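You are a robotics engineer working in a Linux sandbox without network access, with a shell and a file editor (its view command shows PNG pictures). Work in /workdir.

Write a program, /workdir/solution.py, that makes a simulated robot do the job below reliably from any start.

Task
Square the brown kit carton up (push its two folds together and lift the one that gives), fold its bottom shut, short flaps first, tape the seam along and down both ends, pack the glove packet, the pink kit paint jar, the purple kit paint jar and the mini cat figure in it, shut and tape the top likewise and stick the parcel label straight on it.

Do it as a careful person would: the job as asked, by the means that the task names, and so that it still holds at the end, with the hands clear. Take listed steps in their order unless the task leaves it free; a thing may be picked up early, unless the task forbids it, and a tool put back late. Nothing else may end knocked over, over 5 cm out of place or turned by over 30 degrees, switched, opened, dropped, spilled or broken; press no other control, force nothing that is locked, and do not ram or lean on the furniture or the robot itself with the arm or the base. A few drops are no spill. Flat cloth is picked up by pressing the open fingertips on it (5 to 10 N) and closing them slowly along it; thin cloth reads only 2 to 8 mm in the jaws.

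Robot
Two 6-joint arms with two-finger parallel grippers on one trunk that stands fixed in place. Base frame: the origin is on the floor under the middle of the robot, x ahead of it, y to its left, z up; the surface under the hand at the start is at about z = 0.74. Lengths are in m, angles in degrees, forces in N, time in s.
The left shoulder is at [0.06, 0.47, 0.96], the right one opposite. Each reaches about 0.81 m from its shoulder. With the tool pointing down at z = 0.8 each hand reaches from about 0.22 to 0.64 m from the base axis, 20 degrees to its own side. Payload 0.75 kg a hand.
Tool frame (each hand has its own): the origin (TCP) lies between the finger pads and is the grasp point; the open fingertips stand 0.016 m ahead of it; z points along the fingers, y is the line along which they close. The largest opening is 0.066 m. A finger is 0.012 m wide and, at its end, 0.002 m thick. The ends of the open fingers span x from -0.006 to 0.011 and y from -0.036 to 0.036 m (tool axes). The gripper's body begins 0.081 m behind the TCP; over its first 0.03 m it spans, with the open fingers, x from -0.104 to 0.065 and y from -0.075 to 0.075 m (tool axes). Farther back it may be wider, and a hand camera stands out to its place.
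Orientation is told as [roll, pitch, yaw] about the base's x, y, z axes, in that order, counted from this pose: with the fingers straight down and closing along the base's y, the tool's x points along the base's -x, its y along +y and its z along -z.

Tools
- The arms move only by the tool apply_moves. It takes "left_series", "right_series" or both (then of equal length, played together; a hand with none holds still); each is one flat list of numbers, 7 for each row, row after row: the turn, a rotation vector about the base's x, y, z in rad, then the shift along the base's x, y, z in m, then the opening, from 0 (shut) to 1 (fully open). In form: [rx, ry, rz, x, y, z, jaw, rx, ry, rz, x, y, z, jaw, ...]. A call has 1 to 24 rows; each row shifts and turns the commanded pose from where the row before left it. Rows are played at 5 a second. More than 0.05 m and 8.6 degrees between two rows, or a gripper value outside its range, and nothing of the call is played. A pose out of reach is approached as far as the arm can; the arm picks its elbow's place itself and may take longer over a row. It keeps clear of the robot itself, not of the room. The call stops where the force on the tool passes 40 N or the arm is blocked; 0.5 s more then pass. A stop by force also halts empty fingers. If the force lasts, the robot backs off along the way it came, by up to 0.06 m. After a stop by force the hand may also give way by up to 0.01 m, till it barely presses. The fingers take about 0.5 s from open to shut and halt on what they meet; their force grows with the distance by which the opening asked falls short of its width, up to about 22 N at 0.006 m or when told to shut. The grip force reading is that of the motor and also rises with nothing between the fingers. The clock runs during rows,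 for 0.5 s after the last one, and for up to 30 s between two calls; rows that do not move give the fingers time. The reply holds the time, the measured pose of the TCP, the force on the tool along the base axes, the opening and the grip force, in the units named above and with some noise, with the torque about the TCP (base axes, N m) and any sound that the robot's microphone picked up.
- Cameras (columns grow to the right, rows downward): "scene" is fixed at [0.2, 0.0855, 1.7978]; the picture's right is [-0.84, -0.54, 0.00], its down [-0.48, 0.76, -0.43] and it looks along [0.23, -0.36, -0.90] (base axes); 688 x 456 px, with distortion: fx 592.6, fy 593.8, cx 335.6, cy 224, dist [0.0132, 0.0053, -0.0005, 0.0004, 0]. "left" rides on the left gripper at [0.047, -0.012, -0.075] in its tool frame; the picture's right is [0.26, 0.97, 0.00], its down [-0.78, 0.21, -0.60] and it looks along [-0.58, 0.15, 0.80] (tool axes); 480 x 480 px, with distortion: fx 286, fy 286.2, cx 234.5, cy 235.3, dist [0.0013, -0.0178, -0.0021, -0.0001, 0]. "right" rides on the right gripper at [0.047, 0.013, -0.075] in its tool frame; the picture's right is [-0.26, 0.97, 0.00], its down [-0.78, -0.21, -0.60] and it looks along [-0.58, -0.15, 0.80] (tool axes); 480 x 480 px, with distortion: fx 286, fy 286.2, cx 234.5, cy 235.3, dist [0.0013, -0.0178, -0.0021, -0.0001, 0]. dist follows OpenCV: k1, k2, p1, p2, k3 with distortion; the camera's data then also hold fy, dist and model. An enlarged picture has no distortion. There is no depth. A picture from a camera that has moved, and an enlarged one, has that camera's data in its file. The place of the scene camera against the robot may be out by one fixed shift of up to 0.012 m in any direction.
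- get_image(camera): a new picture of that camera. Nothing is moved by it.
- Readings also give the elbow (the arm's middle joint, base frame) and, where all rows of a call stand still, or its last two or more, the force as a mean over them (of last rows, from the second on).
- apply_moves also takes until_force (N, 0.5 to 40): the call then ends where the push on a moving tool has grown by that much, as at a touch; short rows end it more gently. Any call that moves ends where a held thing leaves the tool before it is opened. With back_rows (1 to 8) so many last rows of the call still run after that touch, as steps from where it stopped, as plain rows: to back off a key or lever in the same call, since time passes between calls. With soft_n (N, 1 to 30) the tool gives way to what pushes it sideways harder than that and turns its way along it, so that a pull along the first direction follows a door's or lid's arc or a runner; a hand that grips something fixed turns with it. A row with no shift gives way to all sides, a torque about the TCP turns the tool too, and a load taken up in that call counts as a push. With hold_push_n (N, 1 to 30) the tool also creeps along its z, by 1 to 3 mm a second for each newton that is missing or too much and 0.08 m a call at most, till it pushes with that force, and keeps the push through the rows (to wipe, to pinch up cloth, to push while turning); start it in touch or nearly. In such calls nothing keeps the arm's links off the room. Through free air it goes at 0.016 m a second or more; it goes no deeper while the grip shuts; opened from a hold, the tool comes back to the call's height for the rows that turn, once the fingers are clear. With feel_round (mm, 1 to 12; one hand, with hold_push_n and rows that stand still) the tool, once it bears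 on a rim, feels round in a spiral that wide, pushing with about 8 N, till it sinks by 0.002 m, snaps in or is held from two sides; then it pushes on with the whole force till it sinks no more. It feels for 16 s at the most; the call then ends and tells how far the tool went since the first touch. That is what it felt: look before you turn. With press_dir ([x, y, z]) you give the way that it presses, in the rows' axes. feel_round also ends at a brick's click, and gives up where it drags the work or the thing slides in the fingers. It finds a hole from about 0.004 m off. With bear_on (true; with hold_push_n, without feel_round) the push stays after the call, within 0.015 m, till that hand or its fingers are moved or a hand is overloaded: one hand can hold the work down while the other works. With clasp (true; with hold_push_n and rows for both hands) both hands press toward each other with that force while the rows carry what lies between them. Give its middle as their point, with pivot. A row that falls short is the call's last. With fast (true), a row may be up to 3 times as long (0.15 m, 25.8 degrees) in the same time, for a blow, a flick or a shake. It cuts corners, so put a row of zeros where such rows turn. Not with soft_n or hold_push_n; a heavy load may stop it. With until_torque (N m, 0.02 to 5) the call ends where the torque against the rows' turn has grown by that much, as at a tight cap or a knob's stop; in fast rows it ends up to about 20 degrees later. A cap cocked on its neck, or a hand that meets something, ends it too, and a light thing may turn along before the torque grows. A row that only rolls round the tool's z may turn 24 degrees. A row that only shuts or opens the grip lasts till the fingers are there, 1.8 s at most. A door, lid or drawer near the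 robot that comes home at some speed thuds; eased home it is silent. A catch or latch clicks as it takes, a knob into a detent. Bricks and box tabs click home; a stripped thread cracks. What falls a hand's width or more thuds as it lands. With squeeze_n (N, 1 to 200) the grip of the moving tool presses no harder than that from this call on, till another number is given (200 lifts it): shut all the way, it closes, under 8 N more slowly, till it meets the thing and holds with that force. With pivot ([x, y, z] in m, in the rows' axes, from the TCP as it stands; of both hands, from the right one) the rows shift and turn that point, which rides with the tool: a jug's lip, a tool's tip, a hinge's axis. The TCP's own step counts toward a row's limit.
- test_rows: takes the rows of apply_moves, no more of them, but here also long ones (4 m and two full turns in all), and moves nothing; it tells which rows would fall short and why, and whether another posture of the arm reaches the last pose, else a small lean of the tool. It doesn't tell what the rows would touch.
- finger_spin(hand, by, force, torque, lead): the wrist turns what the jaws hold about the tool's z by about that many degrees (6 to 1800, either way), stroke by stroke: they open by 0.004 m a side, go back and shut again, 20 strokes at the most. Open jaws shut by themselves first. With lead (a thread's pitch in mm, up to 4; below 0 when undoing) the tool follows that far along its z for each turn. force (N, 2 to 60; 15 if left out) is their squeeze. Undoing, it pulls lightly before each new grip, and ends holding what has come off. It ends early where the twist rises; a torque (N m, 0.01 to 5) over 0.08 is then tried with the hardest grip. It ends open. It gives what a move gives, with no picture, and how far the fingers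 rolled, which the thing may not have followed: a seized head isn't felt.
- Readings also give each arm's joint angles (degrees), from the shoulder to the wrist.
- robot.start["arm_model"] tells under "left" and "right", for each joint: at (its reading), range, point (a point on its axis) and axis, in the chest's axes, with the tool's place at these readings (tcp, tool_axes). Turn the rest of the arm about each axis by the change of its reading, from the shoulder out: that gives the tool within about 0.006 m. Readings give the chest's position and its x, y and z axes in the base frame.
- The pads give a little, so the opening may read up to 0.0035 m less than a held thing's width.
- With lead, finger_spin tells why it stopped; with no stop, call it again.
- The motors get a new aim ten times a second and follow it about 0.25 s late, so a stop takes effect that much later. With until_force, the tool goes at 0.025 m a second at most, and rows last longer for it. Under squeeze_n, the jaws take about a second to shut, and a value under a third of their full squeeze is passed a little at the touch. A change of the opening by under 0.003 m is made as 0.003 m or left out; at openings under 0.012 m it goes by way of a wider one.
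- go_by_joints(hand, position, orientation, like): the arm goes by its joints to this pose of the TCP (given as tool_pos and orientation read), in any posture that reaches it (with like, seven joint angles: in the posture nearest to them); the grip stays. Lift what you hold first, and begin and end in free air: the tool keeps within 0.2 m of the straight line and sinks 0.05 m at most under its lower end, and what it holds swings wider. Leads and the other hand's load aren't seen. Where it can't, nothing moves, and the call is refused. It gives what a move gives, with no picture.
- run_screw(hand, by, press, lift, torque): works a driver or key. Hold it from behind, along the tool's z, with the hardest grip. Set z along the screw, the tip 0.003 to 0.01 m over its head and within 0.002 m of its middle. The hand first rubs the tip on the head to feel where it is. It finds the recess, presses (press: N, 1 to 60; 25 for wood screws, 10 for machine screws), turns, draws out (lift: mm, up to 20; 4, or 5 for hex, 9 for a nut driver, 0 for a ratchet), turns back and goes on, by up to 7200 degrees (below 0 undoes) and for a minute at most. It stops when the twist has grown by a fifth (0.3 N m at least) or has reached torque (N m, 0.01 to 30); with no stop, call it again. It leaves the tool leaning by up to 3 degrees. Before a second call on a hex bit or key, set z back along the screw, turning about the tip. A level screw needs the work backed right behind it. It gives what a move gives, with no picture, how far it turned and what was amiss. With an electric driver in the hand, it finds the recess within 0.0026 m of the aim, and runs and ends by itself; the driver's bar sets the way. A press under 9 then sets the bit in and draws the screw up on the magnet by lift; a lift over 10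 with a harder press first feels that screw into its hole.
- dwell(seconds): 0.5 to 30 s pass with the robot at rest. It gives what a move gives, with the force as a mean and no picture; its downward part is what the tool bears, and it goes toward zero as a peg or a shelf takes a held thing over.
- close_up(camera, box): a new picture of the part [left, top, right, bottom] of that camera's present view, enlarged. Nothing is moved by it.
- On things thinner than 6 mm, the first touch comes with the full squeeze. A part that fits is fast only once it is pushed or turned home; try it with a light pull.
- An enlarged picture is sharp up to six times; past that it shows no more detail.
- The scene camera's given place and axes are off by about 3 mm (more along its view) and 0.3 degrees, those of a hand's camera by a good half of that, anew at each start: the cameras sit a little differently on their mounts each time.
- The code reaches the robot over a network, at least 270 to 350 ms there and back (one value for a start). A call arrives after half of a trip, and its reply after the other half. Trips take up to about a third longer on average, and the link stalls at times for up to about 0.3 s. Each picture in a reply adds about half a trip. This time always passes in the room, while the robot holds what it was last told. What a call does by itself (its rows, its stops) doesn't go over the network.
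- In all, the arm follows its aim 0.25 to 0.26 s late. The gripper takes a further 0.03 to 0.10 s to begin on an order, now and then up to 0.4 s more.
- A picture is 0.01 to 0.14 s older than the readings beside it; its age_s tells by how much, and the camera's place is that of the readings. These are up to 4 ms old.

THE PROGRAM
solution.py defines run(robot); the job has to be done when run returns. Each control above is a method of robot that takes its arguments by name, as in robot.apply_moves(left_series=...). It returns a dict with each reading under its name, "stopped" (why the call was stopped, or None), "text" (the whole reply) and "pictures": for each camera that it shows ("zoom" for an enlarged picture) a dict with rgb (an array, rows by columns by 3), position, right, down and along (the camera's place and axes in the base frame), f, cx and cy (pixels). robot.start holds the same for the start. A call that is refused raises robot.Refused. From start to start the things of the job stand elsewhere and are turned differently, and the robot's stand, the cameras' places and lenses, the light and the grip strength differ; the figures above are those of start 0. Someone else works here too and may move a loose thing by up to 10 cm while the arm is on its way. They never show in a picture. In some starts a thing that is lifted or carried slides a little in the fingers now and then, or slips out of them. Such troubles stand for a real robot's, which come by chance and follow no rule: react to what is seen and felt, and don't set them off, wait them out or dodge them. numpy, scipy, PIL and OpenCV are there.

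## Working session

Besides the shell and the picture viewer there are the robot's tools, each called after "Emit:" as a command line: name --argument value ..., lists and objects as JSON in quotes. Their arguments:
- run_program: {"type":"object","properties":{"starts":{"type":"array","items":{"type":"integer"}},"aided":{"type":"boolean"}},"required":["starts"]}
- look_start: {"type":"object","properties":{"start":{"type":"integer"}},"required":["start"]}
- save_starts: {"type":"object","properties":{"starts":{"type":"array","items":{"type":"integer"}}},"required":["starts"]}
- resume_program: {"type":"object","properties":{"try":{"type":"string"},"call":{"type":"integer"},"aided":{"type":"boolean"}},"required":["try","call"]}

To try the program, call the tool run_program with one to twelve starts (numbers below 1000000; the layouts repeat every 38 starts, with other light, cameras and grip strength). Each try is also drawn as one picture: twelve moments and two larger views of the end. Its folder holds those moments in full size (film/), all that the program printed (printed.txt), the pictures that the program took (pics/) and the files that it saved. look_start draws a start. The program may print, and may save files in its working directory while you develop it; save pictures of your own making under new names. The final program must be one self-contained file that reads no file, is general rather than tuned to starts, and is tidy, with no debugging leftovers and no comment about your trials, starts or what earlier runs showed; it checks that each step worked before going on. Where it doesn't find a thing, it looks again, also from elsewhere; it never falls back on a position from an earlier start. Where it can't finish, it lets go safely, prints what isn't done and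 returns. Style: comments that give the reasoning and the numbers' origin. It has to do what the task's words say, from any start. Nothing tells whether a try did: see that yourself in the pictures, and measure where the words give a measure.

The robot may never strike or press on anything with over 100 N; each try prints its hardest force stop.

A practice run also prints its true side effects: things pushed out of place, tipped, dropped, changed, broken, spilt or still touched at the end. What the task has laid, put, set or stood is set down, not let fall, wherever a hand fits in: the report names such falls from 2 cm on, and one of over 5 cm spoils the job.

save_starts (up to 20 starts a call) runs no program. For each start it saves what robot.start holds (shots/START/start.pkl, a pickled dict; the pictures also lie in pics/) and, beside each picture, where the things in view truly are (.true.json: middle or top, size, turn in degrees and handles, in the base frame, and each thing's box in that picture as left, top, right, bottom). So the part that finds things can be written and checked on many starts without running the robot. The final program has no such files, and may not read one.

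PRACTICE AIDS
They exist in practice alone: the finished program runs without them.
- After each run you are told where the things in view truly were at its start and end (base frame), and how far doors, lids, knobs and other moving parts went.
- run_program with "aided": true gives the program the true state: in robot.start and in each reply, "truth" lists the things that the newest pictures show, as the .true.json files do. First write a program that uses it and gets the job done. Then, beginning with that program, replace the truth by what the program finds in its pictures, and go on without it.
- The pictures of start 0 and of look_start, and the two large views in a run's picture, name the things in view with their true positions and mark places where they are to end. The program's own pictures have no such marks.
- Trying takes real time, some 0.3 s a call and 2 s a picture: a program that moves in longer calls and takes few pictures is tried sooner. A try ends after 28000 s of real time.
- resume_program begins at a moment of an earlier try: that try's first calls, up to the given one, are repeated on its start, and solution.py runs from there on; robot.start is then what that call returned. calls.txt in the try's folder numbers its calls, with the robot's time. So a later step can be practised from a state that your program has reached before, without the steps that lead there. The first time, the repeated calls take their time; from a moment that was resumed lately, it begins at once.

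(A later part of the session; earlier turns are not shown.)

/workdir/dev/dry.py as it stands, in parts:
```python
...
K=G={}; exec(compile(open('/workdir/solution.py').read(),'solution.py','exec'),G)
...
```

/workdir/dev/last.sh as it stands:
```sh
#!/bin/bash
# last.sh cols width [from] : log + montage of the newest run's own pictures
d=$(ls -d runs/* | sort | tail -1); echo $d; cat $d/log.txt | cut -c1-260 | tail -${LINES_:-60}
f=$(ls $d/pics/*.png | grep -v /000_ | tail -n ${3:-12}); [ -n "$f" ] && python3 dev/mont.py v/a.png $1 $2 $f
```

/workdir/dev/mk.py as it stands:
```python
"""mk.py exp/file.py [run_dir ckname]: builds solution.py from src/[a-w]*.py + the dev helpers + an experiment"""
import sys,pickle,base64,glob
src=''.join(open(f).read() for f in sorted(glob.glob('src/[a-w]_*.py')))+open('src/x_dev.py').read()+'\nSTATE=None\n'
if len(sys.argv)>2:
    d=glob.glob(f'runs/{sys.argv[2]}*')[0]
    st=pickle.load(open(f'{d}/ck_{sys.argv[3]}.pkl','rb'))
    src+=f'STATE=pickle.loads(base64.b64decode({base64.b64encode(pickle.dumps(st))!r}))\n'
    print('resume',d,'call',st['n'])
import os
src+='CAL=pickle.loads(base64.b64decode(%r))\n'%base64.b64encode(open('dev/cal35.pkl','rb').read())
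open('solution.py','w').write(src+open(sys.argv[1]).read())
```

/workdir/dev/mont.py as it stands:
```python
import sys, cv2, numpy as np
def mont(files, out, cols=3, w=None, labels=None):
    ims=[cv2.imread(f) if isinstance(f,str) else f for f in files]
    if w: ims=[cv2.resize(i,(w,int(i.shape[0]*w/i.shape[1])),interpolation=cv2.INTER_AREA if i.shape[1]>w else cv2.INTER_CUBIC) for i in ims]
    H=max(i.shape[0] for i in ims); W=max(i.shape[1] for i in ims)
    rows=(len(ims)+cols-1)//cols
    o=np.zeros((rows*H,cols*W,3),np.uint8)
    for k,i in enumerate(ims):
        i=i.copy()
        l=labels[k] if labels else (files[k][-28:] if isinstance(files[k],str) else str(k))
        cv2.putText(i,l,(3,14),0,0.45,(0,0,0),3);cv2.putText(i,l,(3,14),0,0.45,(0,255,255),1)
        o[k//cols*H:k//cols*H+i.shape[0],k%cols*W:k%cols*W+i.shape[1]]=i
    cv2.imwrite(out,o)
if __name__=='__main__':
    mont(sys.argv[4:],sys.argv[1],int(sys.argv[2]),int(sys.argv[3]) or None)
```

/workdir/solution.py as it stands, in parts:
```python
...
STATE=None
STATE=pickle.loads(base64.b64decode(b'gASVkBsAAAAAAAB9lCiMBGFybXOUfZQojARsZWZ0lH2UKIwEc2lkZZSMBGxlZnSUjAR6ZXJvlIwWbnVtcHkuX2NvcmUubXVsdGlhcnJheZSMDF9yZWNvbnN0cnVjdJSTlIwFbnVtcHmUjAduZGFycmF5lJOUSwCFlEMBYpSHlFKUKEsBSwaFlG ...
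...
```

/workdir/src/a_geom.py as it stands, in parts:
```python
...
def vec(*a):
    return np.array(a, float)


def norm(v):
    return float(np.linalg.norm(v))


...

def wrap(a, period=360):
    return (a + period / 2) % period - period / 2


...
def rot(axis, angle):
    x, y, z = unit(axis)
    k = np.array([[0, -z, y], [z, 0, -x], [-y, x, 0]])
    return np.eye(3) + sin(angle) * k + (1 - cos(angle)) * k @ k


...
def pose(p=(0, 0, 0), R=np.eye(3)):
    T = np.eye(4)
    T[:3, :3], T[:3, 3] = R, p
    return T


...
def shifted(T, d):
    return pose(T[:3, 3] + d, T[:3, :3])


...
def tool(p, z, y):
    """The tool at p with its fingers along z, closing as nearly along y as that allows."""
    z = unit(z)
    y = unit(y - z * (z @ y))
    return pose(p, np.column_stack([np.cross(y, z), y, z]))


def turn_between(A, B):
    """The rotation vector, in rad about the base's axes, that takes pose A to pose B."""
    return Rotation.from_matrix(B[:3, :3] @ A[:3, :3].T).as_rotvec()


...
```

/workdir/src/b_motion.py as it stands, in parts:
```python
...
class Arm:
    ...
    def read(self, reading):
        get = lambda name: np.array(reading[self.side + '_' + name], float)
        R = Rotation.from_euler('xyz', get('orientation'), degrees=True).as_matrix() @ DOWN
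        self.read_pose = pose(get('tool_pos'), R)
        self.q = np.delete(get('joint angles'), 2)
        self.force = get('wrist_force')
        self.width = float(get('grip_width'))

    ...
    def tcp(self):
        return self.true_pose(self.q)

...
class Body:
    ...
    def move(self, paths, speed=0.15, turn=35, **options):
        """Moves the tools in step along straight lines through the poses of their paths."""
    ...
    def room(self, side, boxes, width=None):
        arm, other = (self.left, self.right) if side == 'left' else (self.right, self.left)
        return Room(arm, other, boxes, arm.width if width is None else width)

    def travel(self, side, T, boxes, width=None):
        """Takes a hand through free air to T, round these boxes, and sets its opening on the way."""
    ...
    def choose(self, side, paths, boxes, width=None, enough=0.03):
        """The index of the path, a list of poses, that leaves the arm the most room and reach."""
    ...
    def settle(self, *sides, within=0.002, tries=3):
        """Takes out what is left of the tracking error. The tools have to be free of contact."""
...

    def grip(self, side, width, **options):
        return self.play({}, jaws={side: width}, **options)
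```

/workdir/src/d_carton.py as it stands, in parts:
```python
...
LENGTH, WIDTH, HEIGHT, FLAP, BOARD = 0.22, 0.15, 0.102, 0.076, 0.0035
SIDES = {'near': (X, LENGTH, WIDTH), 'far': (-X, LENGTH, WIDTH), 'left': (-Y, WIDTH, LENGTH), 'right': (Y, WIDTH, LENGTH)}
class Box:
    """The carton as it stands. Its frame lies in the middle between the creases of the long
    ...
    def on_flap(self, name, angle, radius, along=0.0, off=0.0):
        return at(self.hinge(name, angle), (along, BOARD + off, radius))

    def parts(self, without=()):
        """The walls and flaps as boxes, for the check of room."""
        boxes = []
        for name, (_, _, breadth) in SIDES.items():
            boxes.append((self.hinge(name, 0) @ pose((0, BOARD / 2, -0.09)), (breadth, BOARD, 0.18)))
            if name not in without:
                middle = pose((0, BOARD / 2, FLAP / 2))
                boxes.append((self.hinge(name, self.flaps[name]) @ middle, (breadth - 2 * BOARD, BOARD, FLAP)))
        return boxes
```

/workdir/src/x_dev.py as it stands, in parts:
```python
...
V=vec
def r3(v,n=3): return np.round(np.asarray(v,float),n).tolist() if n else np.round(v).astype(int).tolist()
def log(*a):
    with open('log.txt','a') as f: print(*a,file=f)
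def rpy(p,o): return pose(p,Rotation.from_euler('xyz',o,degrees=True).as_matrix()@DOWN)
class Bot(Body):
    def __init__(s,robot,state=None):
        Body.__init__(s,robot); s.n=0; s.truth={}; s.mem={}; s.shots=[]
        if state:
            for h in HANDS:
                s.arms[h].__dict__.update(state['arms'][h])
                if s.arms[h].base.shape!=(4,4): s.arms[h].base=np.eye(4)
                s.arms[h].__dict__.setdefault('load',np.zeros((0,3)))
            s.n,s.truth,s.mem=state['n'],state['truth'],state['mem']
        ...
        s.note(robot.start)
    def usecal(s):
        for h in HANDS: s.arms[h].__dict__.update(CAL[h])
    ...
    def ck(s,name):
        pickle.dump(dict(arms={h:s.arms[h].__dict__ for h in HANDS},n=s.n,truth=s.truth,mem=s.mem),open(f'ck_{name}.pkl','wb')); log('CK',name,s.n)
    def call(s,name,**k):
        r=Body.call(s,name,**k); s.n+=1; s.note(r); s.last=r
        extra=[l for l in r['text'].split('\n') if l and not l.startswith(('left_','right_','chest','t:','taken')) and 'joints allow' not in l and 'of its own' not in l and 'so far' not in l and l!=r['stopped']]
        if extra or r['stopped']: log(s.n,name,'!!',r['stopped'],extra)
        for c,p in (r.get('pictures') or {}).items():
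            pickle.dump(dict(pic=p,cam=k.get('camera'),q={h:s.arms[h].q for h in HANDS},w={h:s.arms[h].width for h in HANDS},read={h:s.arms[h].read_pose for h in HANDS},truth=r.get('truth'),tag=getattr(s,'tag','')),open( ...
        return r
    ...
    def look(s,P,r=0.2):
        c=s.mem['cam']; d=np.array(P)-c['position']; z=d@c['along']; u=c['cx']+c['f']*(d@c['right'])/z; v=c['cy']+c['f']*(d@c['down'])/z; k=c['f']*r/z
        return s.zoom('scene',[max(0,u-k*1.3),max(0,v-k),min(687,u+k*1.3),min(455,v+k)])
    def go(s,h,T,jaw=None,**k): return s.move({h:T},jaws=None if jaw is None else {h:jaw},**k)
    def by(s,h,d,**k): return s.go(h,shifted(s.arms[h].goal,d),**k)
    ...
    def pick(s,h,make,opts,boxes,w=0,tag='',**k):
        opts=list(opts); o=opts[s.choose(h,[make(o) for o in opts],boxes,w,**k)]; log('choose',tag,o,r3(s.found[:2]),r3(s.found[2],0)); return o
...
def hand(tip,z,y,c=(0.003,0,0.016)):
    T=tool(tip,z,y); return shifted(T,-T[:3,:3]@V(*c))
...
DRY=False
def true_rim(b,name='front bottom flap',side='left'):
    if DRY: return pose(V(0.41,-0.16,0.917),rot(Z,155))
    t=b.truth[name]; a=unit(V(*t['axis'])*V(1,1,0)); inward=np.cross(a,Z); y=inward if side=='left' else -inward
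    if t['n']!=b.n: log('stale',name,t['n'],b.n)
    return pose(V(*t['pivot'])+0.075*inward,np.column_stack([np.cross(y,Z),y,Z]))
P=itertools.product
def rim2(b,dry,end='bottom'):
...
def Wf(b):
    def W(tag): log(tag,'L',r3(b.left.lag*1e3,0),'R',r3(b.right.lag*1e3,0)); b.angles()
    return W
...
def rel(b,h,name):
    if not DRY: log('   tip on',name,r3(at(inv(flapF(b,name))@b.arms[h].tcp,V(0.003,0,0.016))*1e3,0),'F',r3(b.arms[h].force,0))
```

Emit:
resume_program --try "runs/049_start35" --call 141 --aided true

```text
start 35: the program ran to its end; ended at 263 s after 14 calls; force stops 0; side effects: kit carton back bottom is still touched; picture: runs/050_start35/film.png
truly, at the start (base frame, m): brown kit carton middle [0.474, -0.105, 0.742], turned -90.0 degrees; glove packet middle [0.44, 0.348, 0.753], turned 91.0 degrees; brown kit carton inside top [0.429, -0.105, 0.818], turned -90.0 degrees; kit paint jar middle [0.566, 0.042, 0.765], turned 7.0 degrees; kit paint jar middle [0.497, 0.235, 0.765], turned 35.0 degrees; mini cat figure middle [0.352, 0.304, 0.778], turned -99.0 degrees; parcel label middle [0.594, 0.195, 0.815], turned -90.0 degrees; brown kit carton left bottom flap middle [0.389, -0.07, 0.748], turned to 0.0 degrees (shut 90.0, open 0.0); brown kit carton front bottom flap middle [0.385, -0.105, 0.742], turned to 0.0 degrees (shut 90.0, open 0.0); label feeder middle [0.62, 0.195, 0.777], turned -90.0 degrees; brown kit carton back bottom flap middle [0.385, -0.255, 0.751], turned to 0.0 degrees (shut 90.0, open 0.0); brown kit carton left wall middle [0.474, -0.07, 0.748], turned to 2.0 degrees (shut 90.0, open 0.0); brown kit carton back wall middle [0.474, -0.255, 0.751], turned to 178.0 degrees (shut 90.0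, open 0.0); brown kit carton left top flap middle [0.559, -0.07, 0.748], turned to 0.0 degrees (shut 90.0, open 0.0)
truly, at the end (base frame, m): brown kit carton middle [0.3, -0.098, 0.867], turned -77.0 degrees; glove packet middle [0.44, 0.348, 0.753], turned 91.0 degrees; brown kit carton inside top [0.375, -0.08, 0.911], turned -77.0 degrees; kit paint jar middle [0.577, 0.111, 0.765], turned 39.0 degrees; kit paint jar middle [0.497, 0.235, 0.765], turned 35.0 degrees; mini cat figure middle [0.352, 0.304, 0.778], turned -99.0 degrees; parcel label middle [0.594, 0.195, 0.815], turned -90.0 degrees; brown kit carton back bottom flap middle [0.457, -0.077, 0.955], turned to -7.0 degrees (shut 90.0, open 0.0); brown kit carton left bottom flap middle [0.354, -0.004, 0.942], turned to 40.6 degrees (shut 90.0, open 0.0); brown kit carton back wall middle [0.453, -0.079, 0.867], turned to 96.4 degrees (shut 90.0, open 0.0); brown kit carton front bottom flap middle [0.289, -0.1, 0.954], turned to -17.5 degrees (shut 90.0, open 0.0); brown kit carton right bottom flap middle [0.402, -0.197, 0.952], turned to 0.6 degrees (shut 90.0, open 0.0); brown kit carton right wall middle [0.402, -0.197, 0.867], turned to 83.6 degrees (shut 90.0, open 0.0); brown kit carton left wall middle [0.351, 0.021, 0.866], turned to 83.6 degrees (shut 90.0, open 0.0); brown kit carton back top flap middle [0.453, -0.079, 0.778], turned to 0.0 degrees (shut 90.0, open 0.0); brown kit carton right top flap middle [0.402, -0.198, 0.782], turned to -1.0 degrees (shut 90.0, open 0.0)
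truly, parts that move: brown kit carton left bottom flap turns from 90 (shut) to 0 (open) degrees: 0 at the start, 0 to 76.7 on the way, 40.6 at the end; brown kit carton front bottom flap turns from 90 (shut) to 0 (open) degrees: 0 at the start, -20.5 to 0 on the way, -17.5 at the end; brown kit carton back bottom flap turns from 90 (shut) to 0 (open) degrees: 0 at the start, -7.3 to 0 on the way, -7 at the end; brown kit carton left wall turns from 90 (shut) to 0 (open) degrees: 2 at the start, 2 to 91.6 on the way, 83.6 at the end; brown kit carton back wall turns from 90 (shut) to 0 (open) degrees: 178 at the start, 88.4 to 178 on the way, 96.4 at the end; brown kit carton left top flap turns from 90 (shut) to 0 (open) degrees: 0 at the start, 0 to 1.3 on the way, 1.3 at the end; brown kit carton right bottom flap turns from 90 (shut) to 0 (open) degrees: 0.6 at the start, 0.6 to 0.6 on the way, 0.6 at the end; brown kit carton right wall turns from 90 (shut) to 0 (open) degrees: 79 at the start, 78.3 to 91.6 on the way, 83.6 at the end
```

```bash
cd /workdir && dev/last.sh 4 400 4
```

```text
runs/050_start35
choose near (0, 30, 180) [0.005, 0.054] [47, 23, 76, 21, 54, -130]
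10 L [0, 1, 0] R [4, -2, 0]
145  bb=-7.1 bt=0.1 back=93.9 fb=-12.3 lb=18.7 lt=1.3 left=86.1 rb=0.6 right=86.1 [([0.304, -0.103, 0.867], -77.0, 89)]
   tip on left bottom flap [54, 13, 60] F [-8, 10, -3]
30 L [2, 3, 0] R [4, -3, 0]
146  bb=-7.1 bt=0.1 back=93.9 fb=-12.3 lb=29.3 lt=1.3 left=86.1 rb=0.6 right=86.1 [([0.305, -0.103, 0.867], -77.0, 89)]
   tip on left bottom flap [56, 5, 62] F [-9, 12, -3]
45 L [5, 5, 0] R [6, -5, 0]
147  bb=-7.0 bt=0.1 back=93.1 fb=-12.3 lb=42.3 lt=1.3 left=86.9 rb=0.6 right=86.9 [([0.306, -0.107, 0.866], -77.0, 89)]
   tip on left bottom flap [57, 5, 63] F [-9, 13, -2]
55 L [7, 5, 1] R [6, -5, 0]
148  bb=-7.0 bt=0.1 back=92.7 fb=-12.3 lb=51.7 lt=1.3 left=87.3 rb=0.6 right=87.3 [([0.307, -0.109, 0.866], -77.0, 89)]
   tip on left bottom flap [57, 5, 65] F [-6, 10, 0]
65 L [7, 4, 3] R [6, -5, -1]
149  bb=-7.0 bt=0.1 back=92.7 fb=-12.3 lb=61.0 lt=1.3 left=87.3 rb=0.6 right=87.3 [([0.307, -0.109, 0.866], -77.0, 89)]
   tip on left bottom flap [56, 4, 67] F [-8, 13, 2]
75 L [9, 5, 4] R [5, -4, -1]
151  bb=-7.0 bt=0.1 back=96.6 fb=-13.5 lb=70.3 lt=1.3 left=83.4 rb=0.6 right=83.4 [([0.304, -0.101, 0.867], -76.0, 89)]
   tip on left bottom flap [55, 5, 68] F [4, 0, 7]
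90 L [18, 7, 17] R [2, -3, -2]
152  bb=-7.2 bt=0.1 back=96.6 fb=-18.8 lb=74.5 lt=1.3 left=83.4 rb=0.6 right=83.4 [([0.302, -0.1, 0.867], -76.0, 90)]
   tip on left bottom flap [53, 5, 68] F [12, -6, 8]
105 L [21, 6, 28] R [0, -1, -3]
153  bb=-7.3 bt=0.1 back=96.1 fb=-20.5 lb=76.7 lt=1.3 left=83.9 rb=0.6 right=83.9 [([0.299, -0.101, 0.866], -75.0, 90)]
   tip on left bottom flap [43, 5, 66] F [15, -7, 13]
up L [2, 2, -4] R [2, -2, -2]
154  bb=-7.0 bt=0.0 back=96.4 fb=-17.5 lb=40.6 left=83.6 rb=0.6 rt=-1.0 right=83.6 [([0.3, -0.098, 0.867], -76.0, 90)]
CK near 154
```

View /workdir/v/a.png

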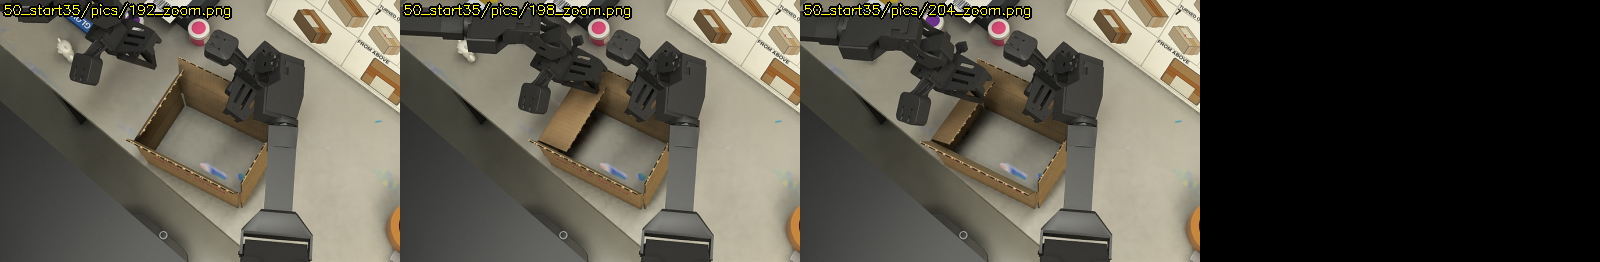

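```bash
cd /workdir && python3 - <<'EOF'
s=open('src/b_motion.py').read()
s=s.replace('''    def grip(self''','''    def trace(self, paths, most=0.012, speed=0.05, after=None):
        """Follows paths under a light load: each step adds what the tool fell short by in the
        one before, up to a limit, so that the force stays small where something is in the way."""
        extra = {side: np.zeros(3) for side in paths}
        for poses in zip(*paths.values()):
            if not self.move({side: shifted(T, extra[side]) for side, T in zip(paths, poses)}, speed=speed):
                return False
            for side, T in zip(paths, poses):
                extra[side] = extra[side] + 0.8 * (T[:3, 3] - self.arms[side].tcp[:3, 3])
                extra[side] *= min(1, most / max(norm(extra[side]), 1e-9))
            if after:
                after()
        return True

    def grip(self''')
open('src/b_motion.py','w').write(s)
EOF
cat > exp/e23.py <<'EOF'
def run(robot):
    b=Bot(robot,STATE); C=V(0.38,-0.07,0.9); W=Wf(b)
    bx=Box(true_rim(b,'back bottom flap','left') if not DRY else pose(V(0.375,-0.08,0.917),rot(Z,100))); K=bx.frame; K[2,3]=0.917
    ths=[0,15,30,42,54,64,72,80,88,100,115,128]
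    def T(th,o,off=0):
        side,a0,a1,yh=o; a=np.interp(th,(45,128),(a0,a1))
        z=K[:3,:3]@-(Z+X*np.tan(np.radians(a))+Y*np.tan(np.radians(side)))
        return hand(bx.on_flap('near',th,0.052,0.048,off),z,K[:3,:3]@rot(Z,yh)@X)
    bx.flaps['left']=-8; bx.flaps['right']=-12
    o=b.pick('left',lambda o:[T(th,o) for th in ths[::-2]],P((-10,0,10,20,30),(25,35),(10,20,28),range(0,360,45)),bx.parts()[:1]+bx.parts()[2:],0,tag='near')
    b.travel('left',T(0,o,0.035),bx.parts(),0); b.settle('left')
    def after(): W(''); rel(b,'left','left bottom flap')
    b.trace(dict(left=[T(th,o) for th in ths]),after=after); b.look(C,0.25)
    b.go('left',[T(th,o) for th in (105,85)]); b.by('left',0.1*Z); W('up'); b.ck('near'); b.look(C,0.25)
EOF
python3 dev/mk.py exp/e23.py 049 down && time python3 dev/dry.py 35 && grep choose /tmp/dry/log.txt
```

```text
resume runs/049_start35 call 129
dry ok 18 calls 35 rows 0 bad
choose near (20, 25, 10, 0) [0.018, 0.057] [58, 38, 66, -14, 58, 71]
real	0m1.694s
user	0m1.622s
sys	0m0.106s
```

Emit:
resume_program --try "runs/049_start35" --call 129 --aided true

```text
start 35: the program ran to its end; ended at 250 s after 19 calls; force stops 0; side effects: kit carton back bottom is still touched; picture: runs/051_start35/film.png
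truly, at the start (base frame, m): brown kit carton middle [0.474, -0.105, 0.742], turned -90.0 degrees; glove packet middle [0.44, 0.348, 0.753], turned 91.0 degrees; brown kit carton inside top [0.429, -0.105, 0.818], turned -90.0 degrees; kit paint jar middle [0.566, 0.042, 0.765], turned 7.0 degrees; kit paint jar middle [0.497, 0.235, 0.765], turned 35.0 degrees; mini cat figure middle [0.352, 0.304, 0.778], turned -99.0 degrees; parcel label middle [0.594, 0.195, 0.815], turned -90.0 degrees; brown kit carton left bottom flap middle [0.389, -0.07, 0.748], turned to 0.0 degrees (shut 90.0, open 0.0); brown kit carton front bottom flap middle [0.385, -0.105, 0.742], turned to 0.0 degrees (shut 90.0, open 0.0); label feeder middle [0.62, 0.195, 0.777], turned -90.0 degrees; brown kit carton back bottom flap middle [0.385, -0.255, 0.751], turned to 0.0 degrees (shut 90.0, open 0.0); brown kit carton left wall middle [0.474, -0.07, 0.748], turned to 2.0 degrees (shut 90.0, open 0.0); brown kit carton back wall middle [0.474, -0.255, 0.751], turned to 178.0 degrees (shut 90.0, open 0.0); brown kit carton left top flap middle [0.559, -0.07, 0.748], turned to 0.0 degrees (shut 90.0, open 0.0)
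truly, at the end (base frame, m): brown kit carton middle [0.303, -0.106, 0.867], turned -77.0 degrees; glove packet middle [0.44, 0.348, 0.753], turned 91.0 degrees; brown kit carton inside top [0.378, -0.088, 0.912], turned -77.0 degrees; kit paint jar middle [0.577, 0.111, 0.765], turned 39.0 degrees; kit paint jar middle [0.497, 0.235, 0.765], turned 35.0 degrees; mini cat figure middle [0.352, 0.304, 0.778], turned -99.0 degrees; parcel label middle [0.594, 0.195, 0.815], turned -90.0 degrees; brown kit carton back bottom flap middle [0.458, -0.077, 0.957], turned to -6.8 degrees (shut 90.0, open 0.0); brown kit carton back wall middle [0.454, -0.079, 0.868], turned to 92.7 degrees (shut 90.0, open 0.0); brown kit carton left bottom flap middle [0.36, -0.017, 0.929], turned to 67.3 degrees (shut 90.0, open 0.0); brown kit carton right bottom flap middle [0.402, -0.2, 0.954], turned to 0.6 degrees (shut 90.0, open 0.0); brown kit carton right wall middle [0.403, -0.201, 0.869], turned to 87.3 degrees (shut 90.0, open 0.0); brown kit carton front bottom flap middle [0.294, -0.107, 0.955], turned to -12.3 degrees (shut 90.0, open 0.0); brown kit carton left wall middle [0.354, 0.017, 0.867], turned to 87.3 degrees (shut 90.0, open 0.0); brown kit carton back top flap middle [0.455, -0.079, 0.779], turned to 0.3 degrees (shut 90.0, open 0.0); brown kit carton right top flap middle [0.404, -0.202, 0.784], turned to -1.0 degrees (shut 90.0, open 0.0)
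truly, parts that move: brown kit carton left bottom flap turns from 90 (shut) to 0 (open) degrees: 0 at the start, 0 to 125.3 on the way, 67.3 at the end; brown kit carton front bottom flap turns from 90 (shut) to 0 (open) degrees: 0 at the start, -12.3 to 0 on the way, -12.3 at the end; brown kit carton back bottom flap turns from 90 (shut) to 0 (open) degrees: 0 at the start, -7.2 to 0 on the way, -6.8 at the end; brown kit carton left wall turns from 90 (shut) to 0 (open) degrees: 2 at the start, 2 to 98.5 on the way, 87.3 at the end; brown kit carton back wall turns from 90 (shut) to 0 (open) degrees: 178 at the start, 81.5 to 178 on the way, 92.7 at the end; brown kit carton left top flap turns from 90 (shut) to 0 (open) degrees: 0 at the start, 0 to 1.3 on the way, 1.3 at the end; brown kit carton right bottom flap turns from 90 (shut) to 0 (open) degrees: 0.6 at the start, 0.6 to 0.6 on the way, 0.6 at the end; brown kit carton right wall turns from 90 (shut) to 0 (open) degrees: 79 at the start, 78.3 to 98.5 on the way, 87.3 at the end
```

```bash
cd /workdir && dev/last.sh 4 400 4 | sed 's/bt=[^ ]* //; s/lt=[^ ]* //; s/rt=[^ ]* //; s/back=[^ ]* //; s/right=[^ ]* //' | paste - - - | cut -c1-220
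```

```text
runs/051_start35	choose near (20, 25, 10, 0) [0.015, 0.043] [59, 41, 60, -15, 62, 74]	 L [1, 2, 3] R [3, -2, 2]
133  bb=-7.0 fb=-12.3 lb=2.7 left=81.1 rb=0.6 [([0.303, -0.089, 0.867], -77.0, 89)]	   tip on left bottom flap [50, 5, 52] F [-6, 10, -2]	 L [3, 3, 6] R [5, -5, 1]
134  bb=-7.2 fb=-12.3 lb=8.6 left=92.2 rb=0.6 [([0.31, -0.12, 0.866], -77.0, 88)]	   tip on left bottom flap [50, 4, 51] F [-6, 13, 0]	 L [6, 5, 7] R [6, -6, 0]
135  bb=-6.9 fb=-12.3 lb=21.1 left=94.7 rb=0.6 [([0.313, -0.129, 0.867], -77.0, 89)]	   tip on left bottom flap [49, 4, 50] F [-7, 14, 0]	 L [8, 6, 11] R [6, -7, 0]
136  bb=-6.9 fb=-12.3 lb=30.8 left=98.5 rb=0.6 [([0.316, -0.14, 0.867], -77.0, 89)]	   tip on left bottom flap [48, 5, 49] F [-6, 14, 0]	 L [10, 6, 14] R [6, -7, -1]
137  bb=-6.9 fb=-12.3 lb=42.5 left=98.2 rb=0.6 [([0.316, -0.14, 0.867], -76.0, 89)]	   tip on left bottom flap [47, 5, 48] F [-3, 13, 2]	 L [10, 5, 16] R [6, -7, -1]
138  bb=-6.9 fb=-12.3 lb=52.8 left=97.7 rb=0.6 [([0.315, -0.14, 0.867], -76.0, 90)]	   tip on left bottom flap [47, 5, 48] F [-3, 13, 3]	 L [9, 3, 18] R [7, -8, -1]
139  bb=-7.0 fb=-12.3 lb=59.1 left=96.4 rb=0.6 [([0.315, -0.139, 0.868], -76.0, 90)]	   tip on left bottom flap [46, 5, 49] F [-6, 15, 3]	 L [9, 2, 22] R [8, -9, -2]
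140  bb=-7.0 fb=-12.3 lb=63.3 left=95.7 rb=0.6 [([0.315, -0.139, 0.868], -76.0, 90)]	   tip on left bottom flap [47, 5, 48] F [-6, 14, 7]	 L [5, 0, 17] R [7, -7, -1]
141  bb=-6.8 fb=-12.3 lb=81.4 left=93.0 rb=0.6 [([0.311, -0.129, 0.868], -76.0, 90)]	   tip on left bottom flap [47, 7, 47] F [-6, 11, 4]	 L [5, 0, 15] R [6, -6, -1]
142  bb=-6.6 fb=-12.3 lb=98.9 left=92.4 rb=0.6 [([0.31, -0.127, 0.868], -76.0, 90)]	   tip on left bottom flap [47, 7, 46] F [-6, 13, 3]	 L [4, -1, 15] R [5, -6, -1]
143  bb=-6.6 fb=-12.3 lb=115.8 left=92.5 rb=0.6 [([0.31, -0.127, 0.868], -76.0, 90)]	   tip on left bottom flap [47, 8, 46] F [-5, 9, 4]	 L [3, -4, 14] R [2, -2, -1]
144  bb=-6.6 fb=-12.3 lb=125.2 left=87.0 rb=0.6 [([0.303, -0.106, 0.868], -77.0, 90)]	   tip on left bottom flap [51, 8, 55] F [-5, 8, 3]	up L [0, 1, 6] R [2, -2, -1]
147  bb=-6.8 fb=-12.3 lb=67.3 left=87.4 rb=0.6 [([0.303, -0.106, 0.867], -77.0, 90)]	CK near 147	
```

View /workdir/v/a.png

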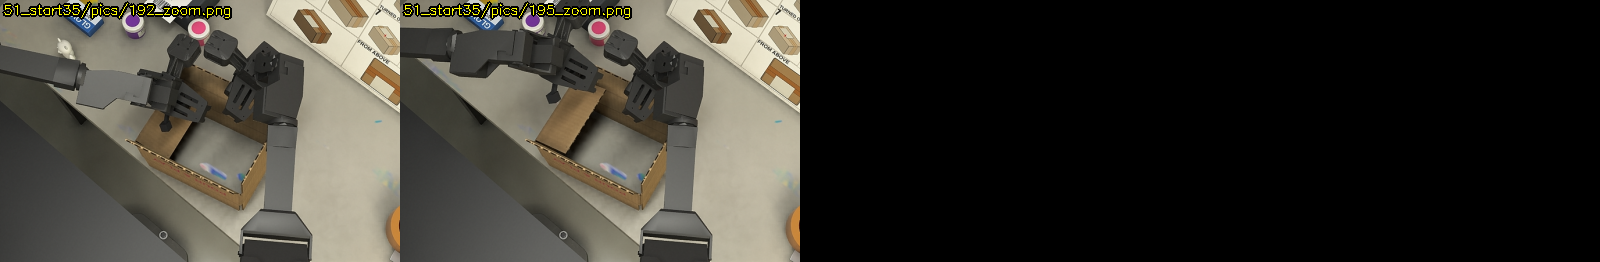

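```bash
cd /workdir && cat > exp/e24.py <<'EOF'
def run(robot):
    b=Bot(robot,STATE); C=V(0.38,-0.07,0.9); W=Wf(b)
    bx=Box(true_rim(b,'back bottom flap','left') if not DRY else pose(V(0.375,-0.08,0.917),rot(Z,100))); K=bx.frame; K[2,3]=0.917
    def T(th,o,off=0):
        side,a0,a1,yh=o; a=np.interp(th,(45,128),(a0,a1))
        z=K[:3,:3]@-(Z+X*np.tan(np.radians(a))+Y*np.tan(np.radians(side)))
        return hand(bx.on_flap('near',th,0.05,0.02,off),z,K[:3,:3]@rot(Z,yh)@X)
    o=(10,20,5,0)
    def A(tag): log(tag,b.truth['left bottom flap']['now'],b.truth['left wall']['now'],r3(b.left.lag*1e3,0),r3(b.left.force,0))
    b.go('left',T(60,o,0.01)); b.settle('left')
    for top,hold in ((110,0),(110,25),(140,0),(140,0),(140,25),(165,0)):
        b.go('left',[T(th,o) for th in np.linspace(70,top,6)],speed=0.06); b.by('left',-0.008*Z); A(f'top {top}')
        if hold: b.call('dwell',seconds=hold); A('held')
        b.go('left',[T(th,o) for th in np.linspace(top,55,6)],speed=0.06); A('   rest')
    b.call('dwell',seconds=20); A('later')
    b.by('left',0.08*Z); W('up'); b.ck('near'); b.look(C,0.25)
EOF
python3 dev/mk.py exp/e24.py 051 near && python3 dev/dry.py 35
```

```text
resume runs/051_start35 call 147
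dry ok 25 calls 125 rows 0 bad
```

Emit:
resume_program --try "runs/051_start35" --call 147 --aided true

```text
start 35: the program ran to its end; ended at 369 s after 27 calls; force stops 0; side effects: kit carton back bottom is still touched; picture: runs/052_start35/film.png
truly, at the start (base frame, m): brown kit carton middle [0.474, -0.105, 0.742], turned -90.0 degrees; glove packet middle [0.44, 0.348, 0.753], turned 91.0 degrees; brown kit carton inside top [0.429, -0.105, 0.818], turned -90.0 degrees; kit paint jar middle [0.566, 0.042, 0.765], turned 7.0 degrees; kit paint jar middle [0.497, 0.235, 0.765], turned 35.0 degrees; mini cat figure middle [0.352, 0.304, 0.778], turned -99.0 degrees; parcel label middle [0.594, 0.195, 0.815], turned -90.0 degrees; brown kit carton left bottom flap middle [0.389, -0.07, 0.748], turned to 0.0 degrees (shut 90.0, open 0.0); brown kit carton front bottom flap middle [0.385, -0.105, 0.742], turned to 0.0 degrees (shut 90.0, open 0.0); label feeder middle [0.62, 0.195, 0.777], turned -90.0 degrees; brown kit carton back bottom flap middle [0.385, -0.255, 0.751], turned to 0.0 degrees (shut 90.0, open 0.0); brown kit carton left wall middle [0.474, -0.07, 0.748], turned to 2.0 degrees (shut 90.0, open 0.0); brown kit carton back wall middle [0.474, -0.255, 0.751], turned to 178.0 degrees (shut 90.0, open 0.0); brown kit carton left top flap middle [0.559, -0.07, 0.748], turned to 0.0 degrees (shut 90.0, open 0.0)
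truly, at the end (base frame, m): brown kit carton middle [0.3, -0.102, 0.868], turned -78.0 degrees; glove packet middle [0.44, 0.348, 0.753], turned 91.0 degrees; brown kit carton inside top [0.376, -0.086, 0.912], turned -78.0 degrees; kit paint jar middle [0.577, 0.111, 0.765], turned 39.0 degrees; kit paint jar middle [0.497, 0.235, 0.765], turned 35.0 degrees; mini cat figure middle [0.352, 0.304, 0.778], turned -99.0 degrees; parcel label middle [0.594, 0.195, 0.815], turned -90.0 degrees; brown kit carton back bottom flap middle [0.457, -0.075, 0.955], turned to -6.6 degrees (shut 90.0, open 0.0); brown kit carton back wall middle [0.452, -0.076, 0.866], turned to 92.6 degrees (shut 90.0, open 0.0); brown kit carton left bottom flap middle [0.359, -0.017, 0.916], turned to 86.5 degrees (shut 90.0, open 0.0); brown kit carton right bottom flap middle [0.401, -0.198, 0.952], turned to 0.6 degrees (shut 90.0, open 0.0); brown kit carton front bottom flap middle [0.293, -0.104, 0.956], turned to -12.7 degrees (shut 90.0, open 0.0); brown kit carton right wall middle [0.4, -0.198, 0.867], turned to 87.4 degrees (shut 90.0, open 0.0); brown kit carton left wall middle [0.352, 0.02, 0.867], turned to 87.4 degrees (shut 90.0, open 0.0); brown kit carton back top flap middle [0.451, -0.076, 0.778], turned to 0.9 degrees (shut 90.0, open 0.0); brown kit carton right top flap middle [0.399, -0.199, 0.782], turned to -1.0 degrees (shut 90.0, open 0.0)
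truly, parts that move: brown kit carton left bottom flap turns from 90 (shut) to 0 (open) degrees: 0 at the start, 0 to 144.8 on the way, 86.5 at the end; brown kit carton front bottom flap turns from 90 (shut) to 0 (open) degrees: 0 at the start, -12.7 to 0 on the way, -12.7 at the end; brown kit carton back bottom flap turns from 90 (shut) to 0 (open) degrees: 0 at the start, -7.2 to 0 on the way, -6.6 at the end; brown kit carton left wall turns from 90 (shut) to 0 (open) degrees: 2 at the start, 2 to 98.5 on the way, 87.4 at the end; brown kit carton back wall turns from 90 (shut) to 0 (open) degrees: 178 at the start, 81.5 to 178 on the way, 92.6 at the end; brown kit carton left top flap turns from 90 (shut) to 0 (open) degrees: 0 at the start, 0 to 1.3 on the way, 1.3 at the end; brown kit carton right bottom flap turns from 90 (shut) to 0 (open) degrees: 0.6 at the start, 0.6 to 0.6 on the way, 0.6 at the end; brown kit carton right wall turns from 90 (shut) to 0 (open) degrees: 79 at the start, 78.3 to 98.5 on the way, 87.4 at the end
```

```bash
cd /workdir && dev/last.sh 4 400 4
```

```text
runs/052_start35
top 110 111.5 87.5 [1, -2, 6] [-1, 3, 4]
   rest 67.3 87.4 [1, 0, -1] [8, -14, 1]
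top 110 109.1 87.4 [1, -1, 7] [2, -2, 6]
held 115.0 87.2 [1, 0, 2] [0, 3, 4]
   rest 67.3 87.4 [1, 0, -1] [8, -14, 2]
top 140 134.9 86.8 [0, -2, 7] [2, -5, 6]
   rest 74.6 86.0 [1, -1, -2] [8, -13, 2]
top 140 133.5 86.5 [1, -3, 6] [-3, 3, 4]
   rest 76.4 86.0 [2, -1, -2] [9, -15, 1]
top 140 131.0 86.6 [1, -2, 9] [2, -4, 6]
held 137.1 86.3 [1, 0, 2] [-1, -1, 3]
   rest 83.2 86.9 [1, -2, -1] [9, -13, 2]
top 165 144.8 85.6 [1, -5, 11] [2, -6, 7]
   rest 86.6 87.4 [0, 0, -1] [8, -14, 1]
later 86.5 87.4 [-1, 1, 3] [2, -5, 0]
up L [0, 1, 3] R [1, 0, -3]
173  bb=-6.6 bt=0.9 back=92.6 fb=-12.7 lb=86.5 left=87.4 rb=0.6 rt=-1.0 right=87.4 [([0.3, -0.102, 0.868], -78.0, 90)]
CK near 173
```

```bash
cd /workdir
python3 - <<'EOF'
s=open('/workdir/src/a_geom.py').read()
s=s.replace('''def turn_between(''','''def fingers(tip, z, y):
    """The same for the point between the fingertips, which is 16 mm ahead of the TCP."""
    T = tool(tip, z, y)
    return shifted(T, -T[:3, :3] @ vec(0.003, 0, 0.016))


def turn_between(''',1)
s=s.replace('''def wrap(''','''def tan(a):
    return np.tan(np.radians(a))


def wrap(''',1)
open('/workdir/src/a_geom.py','w').write(s)
s=open('/workdir/src/d_carton.py').read()
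a=s.index('    def parts(')
s=s[:a]+'''    def parts(self, without=()):
        """The walls and flaps as boxes, for the check of room."""
        boxes = []
        for name, (_, _, breadth) in SIDES.items():
            boxes.append((self.hinge(name, 0) @ pose((0, BOARD / 2, -0.09)), (breadth, BOARD, 0.18)))
            if name not in without:
                middle = pose((0, BOARD / 2, FLAP / 2))
                boxes.append((self.hinge(name, self.flaps[name]) @ middle, (breadth - 2 * BOARD, BOARD, FLAP)))
        return boxes


'''
open('/workdir/src/d_carton.py','w').write(s)
EOF
cat > src/g_fold.py <<'EOF'
# ---------------------------------------------------------------- folding
# A crease springs back by up to 58 degrees. A short flap therefore stays shut only if it has
# been pressed far into the carton; the long ones can't be, and are held until they are taped.


class Folder(Body):
    box = None

    def obstacles(self):
        return []

    def around(self, without=()):
        return self.obstacles() + self.box.parts(without)

    def best(self, side, make, options, boxes, width=0.0):
        """The option for which make gives the path with the most room."""
        options = list(options)
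        return options[self.choose(side, [make(*option) for option in options], boxes, width)]

    def pinch(self, side):
        """Takes the left long flap from above, leaning toward the hand's own end of the carton."""
        hinge, own = self.box.hinge('left', self.box.flaps['left']), 1 if side == 'right' else -1

        def path(lean, sign):
            T = hinge @ fingers((0, BOARD / 2, 0.042), -Z - own * tan(lean) * X, sign * Y)
            return [shifted(T, 0.055 * hinge[:3, 2]), T]

        above, T = path(*self.best(side, path, itertools.product((25, 32, 40), (1, -1)), self.around(['left']), 0.045))
        self.travel(side, above, self.around(), 0.045)
        self.settle(side)
        self.move({side: T}, speed=0.08)
        self.grip(side, 0, rest=2, squeeze_n=200)

    def let_go(self, side):
        self.grip(side, 0.04, rest=1)
        self.move({side: shifted(self.arms[side].goal, 0.06 * Z)})

    def fold_short(self, side, name, along):
        """A fingertip doesn't slide on the board, so it follows the arc of one point of the flap."""
        out = SIDES[name][0]

        def poses(aside, lean, turn, angles=(150, 120, 90, 45, 0), off=0.0):
            # The finger leans outward to clear the upright flap's edge, and ends upright inside.
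            return [fingers(self.box.on_flap(name, angle, 0.052, along, off),
                            -self.box.frame[:3, :3] @ (Z + out * tan(np.interp(angle, (45, 150), (lean, 0))) + Y * tan(aside)),
                            self.box.frame[:3, :3] @ rot(Z, turn) @ X) for angle in angles]

        options = itertools.product((-10, 0, 10, 20, 30), (15, 25), range(0, 360, 45))
        way = self.best(side, poses, options, self.around([name]))
        self.travel(side, poses(*way, [0], 0.03)[0], self.around(), 0)
        self.settle(side)
        self.trace({side: poses(*way, (0, 15, 30, 42, 54, 64, 72, 80, 88, 100, 115, 130, 142, 152))}, after=self.watch)
        self.move({side: poses(*way, (130, 110, 90, 70))}, speed=0.08)
        self.move({side: shifted(self.arms[side].goal, 0.08 * Z)})
        self.box.flaps[name] = 88


EOF
python3 - <<'EOF'
s=open('/workdir/src/x_dev.py').read()
s=s.replace("class Bot(Body):","class Bot(Folder):").replace("    def usecal(s):","""    def watch(s):
        log(s.n,'L',r3(s.left.lag*1e3,0),'R',r3(s.right.lag*1e3,0),' '.join(f"{''.join(w[0] for w in k.split()[:2])}={t['now']:.0f}" for k,t in sorted(s.truth.items()) if 'now' in t and t['n']==s.n and (s.mem.get('end','bottom') in k or k=='left wall')))
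    def best(s,*a,**k):
        o=Folder.best(s,*a,**k); log('best',a[0],o,r3(s.found[:2]),r3(s.found[2],0)); return o
    def usecal(s):""")
open('/workdir/src/x_dev.py','w').write(s)
EOF
cat > exp/e25.py <<'EOF'
def run(robot):
    b=Bot(robot,STATE); C=V(0.38,-0.07,0.9); W=Wf(b)
    K0=pose(V(0.378,-0.088,0.917),rot(Z,102))
    def see():
        b.look(C,0.25); b.box.frame=rim2(b,b.box.frame); b.box.frame[2,3]=0.917
    b.box=Box(K0); b.box.flaps.update(near=87,left=-6,right=-12)
    b.let_go('right'); b.travel('right',tool((0.4,-0.35,1.05),-Z,Y),b.around()); see()
    b.pinch('left'); W('pinch'); see()
    b.fold_short('right','far',0.0); W('far'); b.travel('right',tool((0.35,-0.38,1.05),-Z,Y),b.around()); see(); b.ck('shorts')
EOF
python3 dev/mk.py exp/e25.py 052 near && python3 dev/dry.py 35 && grep best /tmp/dry/log.txt
```

```text
resume runs/052_start35 call 173
dry ok 27 calls 87 rows 0 bad
best left (40, -1) [0.003, 0.003] [45, 45, 36, 30, 66, 143]
best right (10, 15, 0) [0.005, 0.093] [46, 21, 97, -10, 55, 33]
```

Emit:
resume_program --try "runs/052_start35" --call 173 --aided true

```text
start 35: the program ran to its end; ended at 417 s after 33 calls; force stops 0; side effects: kit carton back bottom is still touched; picture: runs/053_start35/film.png
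truly, at the start (base frame, m): brown kit carton middle [0.474, -0.105, 0.742], turned -90.0 degrees; glove packet middle [0.44, 0.348, 0.753], turned 91.0 degrees; brown kit carton inside top [0.429, -0.105, 0.818], turned -90.0 degrees; kit paint jar middle [0.566, 0.042, 0.765], turned 7.0 degrees; kit paint jar middle [0.497, 0.235, 0.765], turned 35.0 degrees; mini cat figure middle [0.352, 0.304, 0.778], turned -99.0 degrees; parcel label middle [0.594, 0.195, 0.815], turned -90.0 degrees; brown kit carton left bottom flap middle [0.389, -0.07, 0.748], turned to 0.0 degrees (shut 90.0, open 0.0); brown kit carton front bottom flap middle [0.385, -0.105, 0.742], turned to 0.0 degrees (shut 90.0, open 0.0); label feeder middle [0.62, 0.195, 0.777], turned -90.0 degrees; brown kit carton back bottom flap middle [0.385, -0.255, 0.751], turned to 0.0 degrees (shut 90.0, open 0.0); brown kit carton left wall middle [0.474, -0.07, 0.748], turned to 2.0 degrees (shut 90.0, open 0.0); brown kit carton back wall middle [0.474, -0.255, 0.751], turned to 178.0 degrees (shut 90.0, open 0.0); brown kit carton left top flap middle [0.559, -0.07, 0.748], turned to 0.0 degrees (shut 90.0, open 0.0)
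truly, at the end (base frame, m): brown kit carton middle [0.296, -0.1, 0.867], turned -78.0 degrees; glove packet middle [0.44, 0.348, 0.753], turned 91.0 degrees; brown kit carton inside top [0.369, -0.085, 0.914], turned -78.0 degrees; kit paint jar middle [0.577, 0.111, 0.765], turned 39.0 degrees; kit paint jar middle [0.497, 0.235, 0.765], turned 35.0 degrees; mini cat figure middle [0.352, 0.304, 0.778], turned -99.0 degrees; parcel label middle [0.594, 0.195, 0.815], turned -90.0 degrees; brown kit carton back bottom flap middle [0.449, -0.077, 0.961], turned to -6.9 degrees (shut 90.0, open 0.0); brown kit carton back wall middle [0.447, -0.076, 0.872], turned to 92.9 degrees (shut 90.0, open 0.0); brown kit carton left bottom flap middle [0.353, -0.017, 0.92], turned to 85.1 degrees (shut 90.0, open 0.0); brown kit carton right bottom flap middle [0.387, -0.161, 0.923], turned to 80.1 degrees (shut 90.0, open 0.0); brown kit carton left wall middle [0.349, 0.021, 0.871], turned to 87.1 degrees (shut 90.0, open 0.0); brown kit carton front bottom flap middle [0.285, -0.103, 0.955], turned to -12.7 degrees (shut 90.0, open 0.0); brown kit carton right wall middle [0.394, -0.198, 0.869], turned to 87.1 degrees (shut 90.0, open 0.0); brown kit carton back top flap middle [0.449, -0.075, 0.783], turned to 0.8 degrees (shut 90.0, open 0.0); brown kit carton left top flap middle [0.352, 0.022, 0.786], turned to 1.3 degrees (shut 90.0, open 0.0)
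truly, parts that move: brown kit carton left bottom flap turns from 90 (shut) to 0 (open) degrees: 0 at the start, 0 to 144.8 on the way, 85.1 at the end; brown kit carton front bottom flap turns from 90 (shut) to 0 (open) degrees: 0 at the start, -12.7 to 0 on the way, -12.7 at the end; brown kit carton back bottom flap turns from 90 (shut) to 0 (open) degrees: 0 at the start, -6.9 to 0 on the way, -6.9 at the end; brown kit carton left wall turns from 90 (shut) to 0 (open) degrees: 2 at the start, 2 to 88.2 on the way, 87.1 at the end; brown kit carton back wall turns from 90 (shut) to 0 (open) degrees: 178 at the start, 90.6 to 178 on the way, 92.9 at the end; brown kit carton left top flap turns from 90 (shut) to 0 (open) degrees: 0 at the start, 0 to 1.3 on the way, 1.3 at the end; brown kit carton right bottom flap turns from 90 (shut) to 0 (open) degrees: 0.6 at the start, 0.6 to 149.5 on the way, 80.1 at the end; brown kit carton right wall turns from 90 (shut) to 0 (open) degrees: 87.4 at the start, 85.6 to 89.4 on the way, 87.1 at the end
```

```bash
cd /workdir && dev/last.sh 4 400 4
```

```text
runs/053_start35
rim [0.374, -0.09, 0.917] 102 ['front', 'back', 'left', 'right']
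best left (40, -1) [0.005, 0.005] [45, 44, 38, 29, 65, 144]
pinch L [-3, -1, -7] R [0, -5, -2]
183  bb=-5.7 bt=0.8 back=92.6 fb=-12.7 lb=86.5 lt=1.3 left=87.4 rb=0.6 right=87.4 [([0.296, -0.102, 0.867], -78.0, 90)]
rim [0.371, -0.09, 0.918] 102 ['front', 'back', 'left', 'right']
best right (10, 15, 0) [0.005, 0.092] [46, 20, 99, -11, 55, 33]
189 L [-3, 0, -5] R [1, -1, 0] bb=-6 fb=-13 lb=86 lw=87 rb=2
190 L [-1, 1, -5] R [4, -4, 1] bb=-6 fb=-13 lb=86 lw=87 rb=10
191 L [-1, 2, -6] R [6, -6, 2] bb=-6 fb=-13 lb=86 lw=87 rb=22
192 L [-1, 1, -5] R [7, -5, 2] bb=-6 fb=-13 lb=86 lw=87 rb=38
193 L [-2, 1, -5] R [7, -5, 3] bb=-6 fb=-13 lb=86 lw=87 rb=51
194 L [-2, 1, -5] R [7, -4, 4] bb=-6 fb=-13 lb=86 lw=87 rb=62
195 L [-3, 0, -5] R [7, -4, 4] bb=-6 fb=-13 lb=86 lw=87 rb=71
196 L [-3, 0, -4] R [6, -2, 6] bb=-6 fb=-13 lb=86 lw=87 rb=78
197 L [-4, -1, -4] R [5, -2, 6] bb=-7 fb=-13 lb=85 lw=87 rb=89
198 L [-4, -1, -4] R [3, -2, 6] bb=-7 fb=-13 lb=85 lw=87 rb=102
199 L [-4, -1, -4] R [2, -1, 3] bb=-6 fb=-13 lb=85 lw=87 rb=120
200 L [-5, -1, -4] R [0, 2, 3] bb=-6 fb=-13 lb=85 lw=87 rb=131
201 L [-5, -1, -4] R [0, 2, 2] bb=-6 fb=-13 lb=85 rb=141
202 L [-4, -1, -3] R [-1, 2, 2] bb=-6 fb=-13 lb=85 rb=150
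far L [-4, -1, -3] R [1, -2, 0]
204  bb=-6.7 bt=0.8 back=92.9 fb=-12.7 lb=85.1 lt=1.3 left=87.1 rb=80.1 right=87.1 [([0.295, -0.1, 0.867], -78.0, 88)]
rim [0.37, -0.089, 0.921] 102 ['front', 'back', 'left', 'right']
CK shorts 206
```

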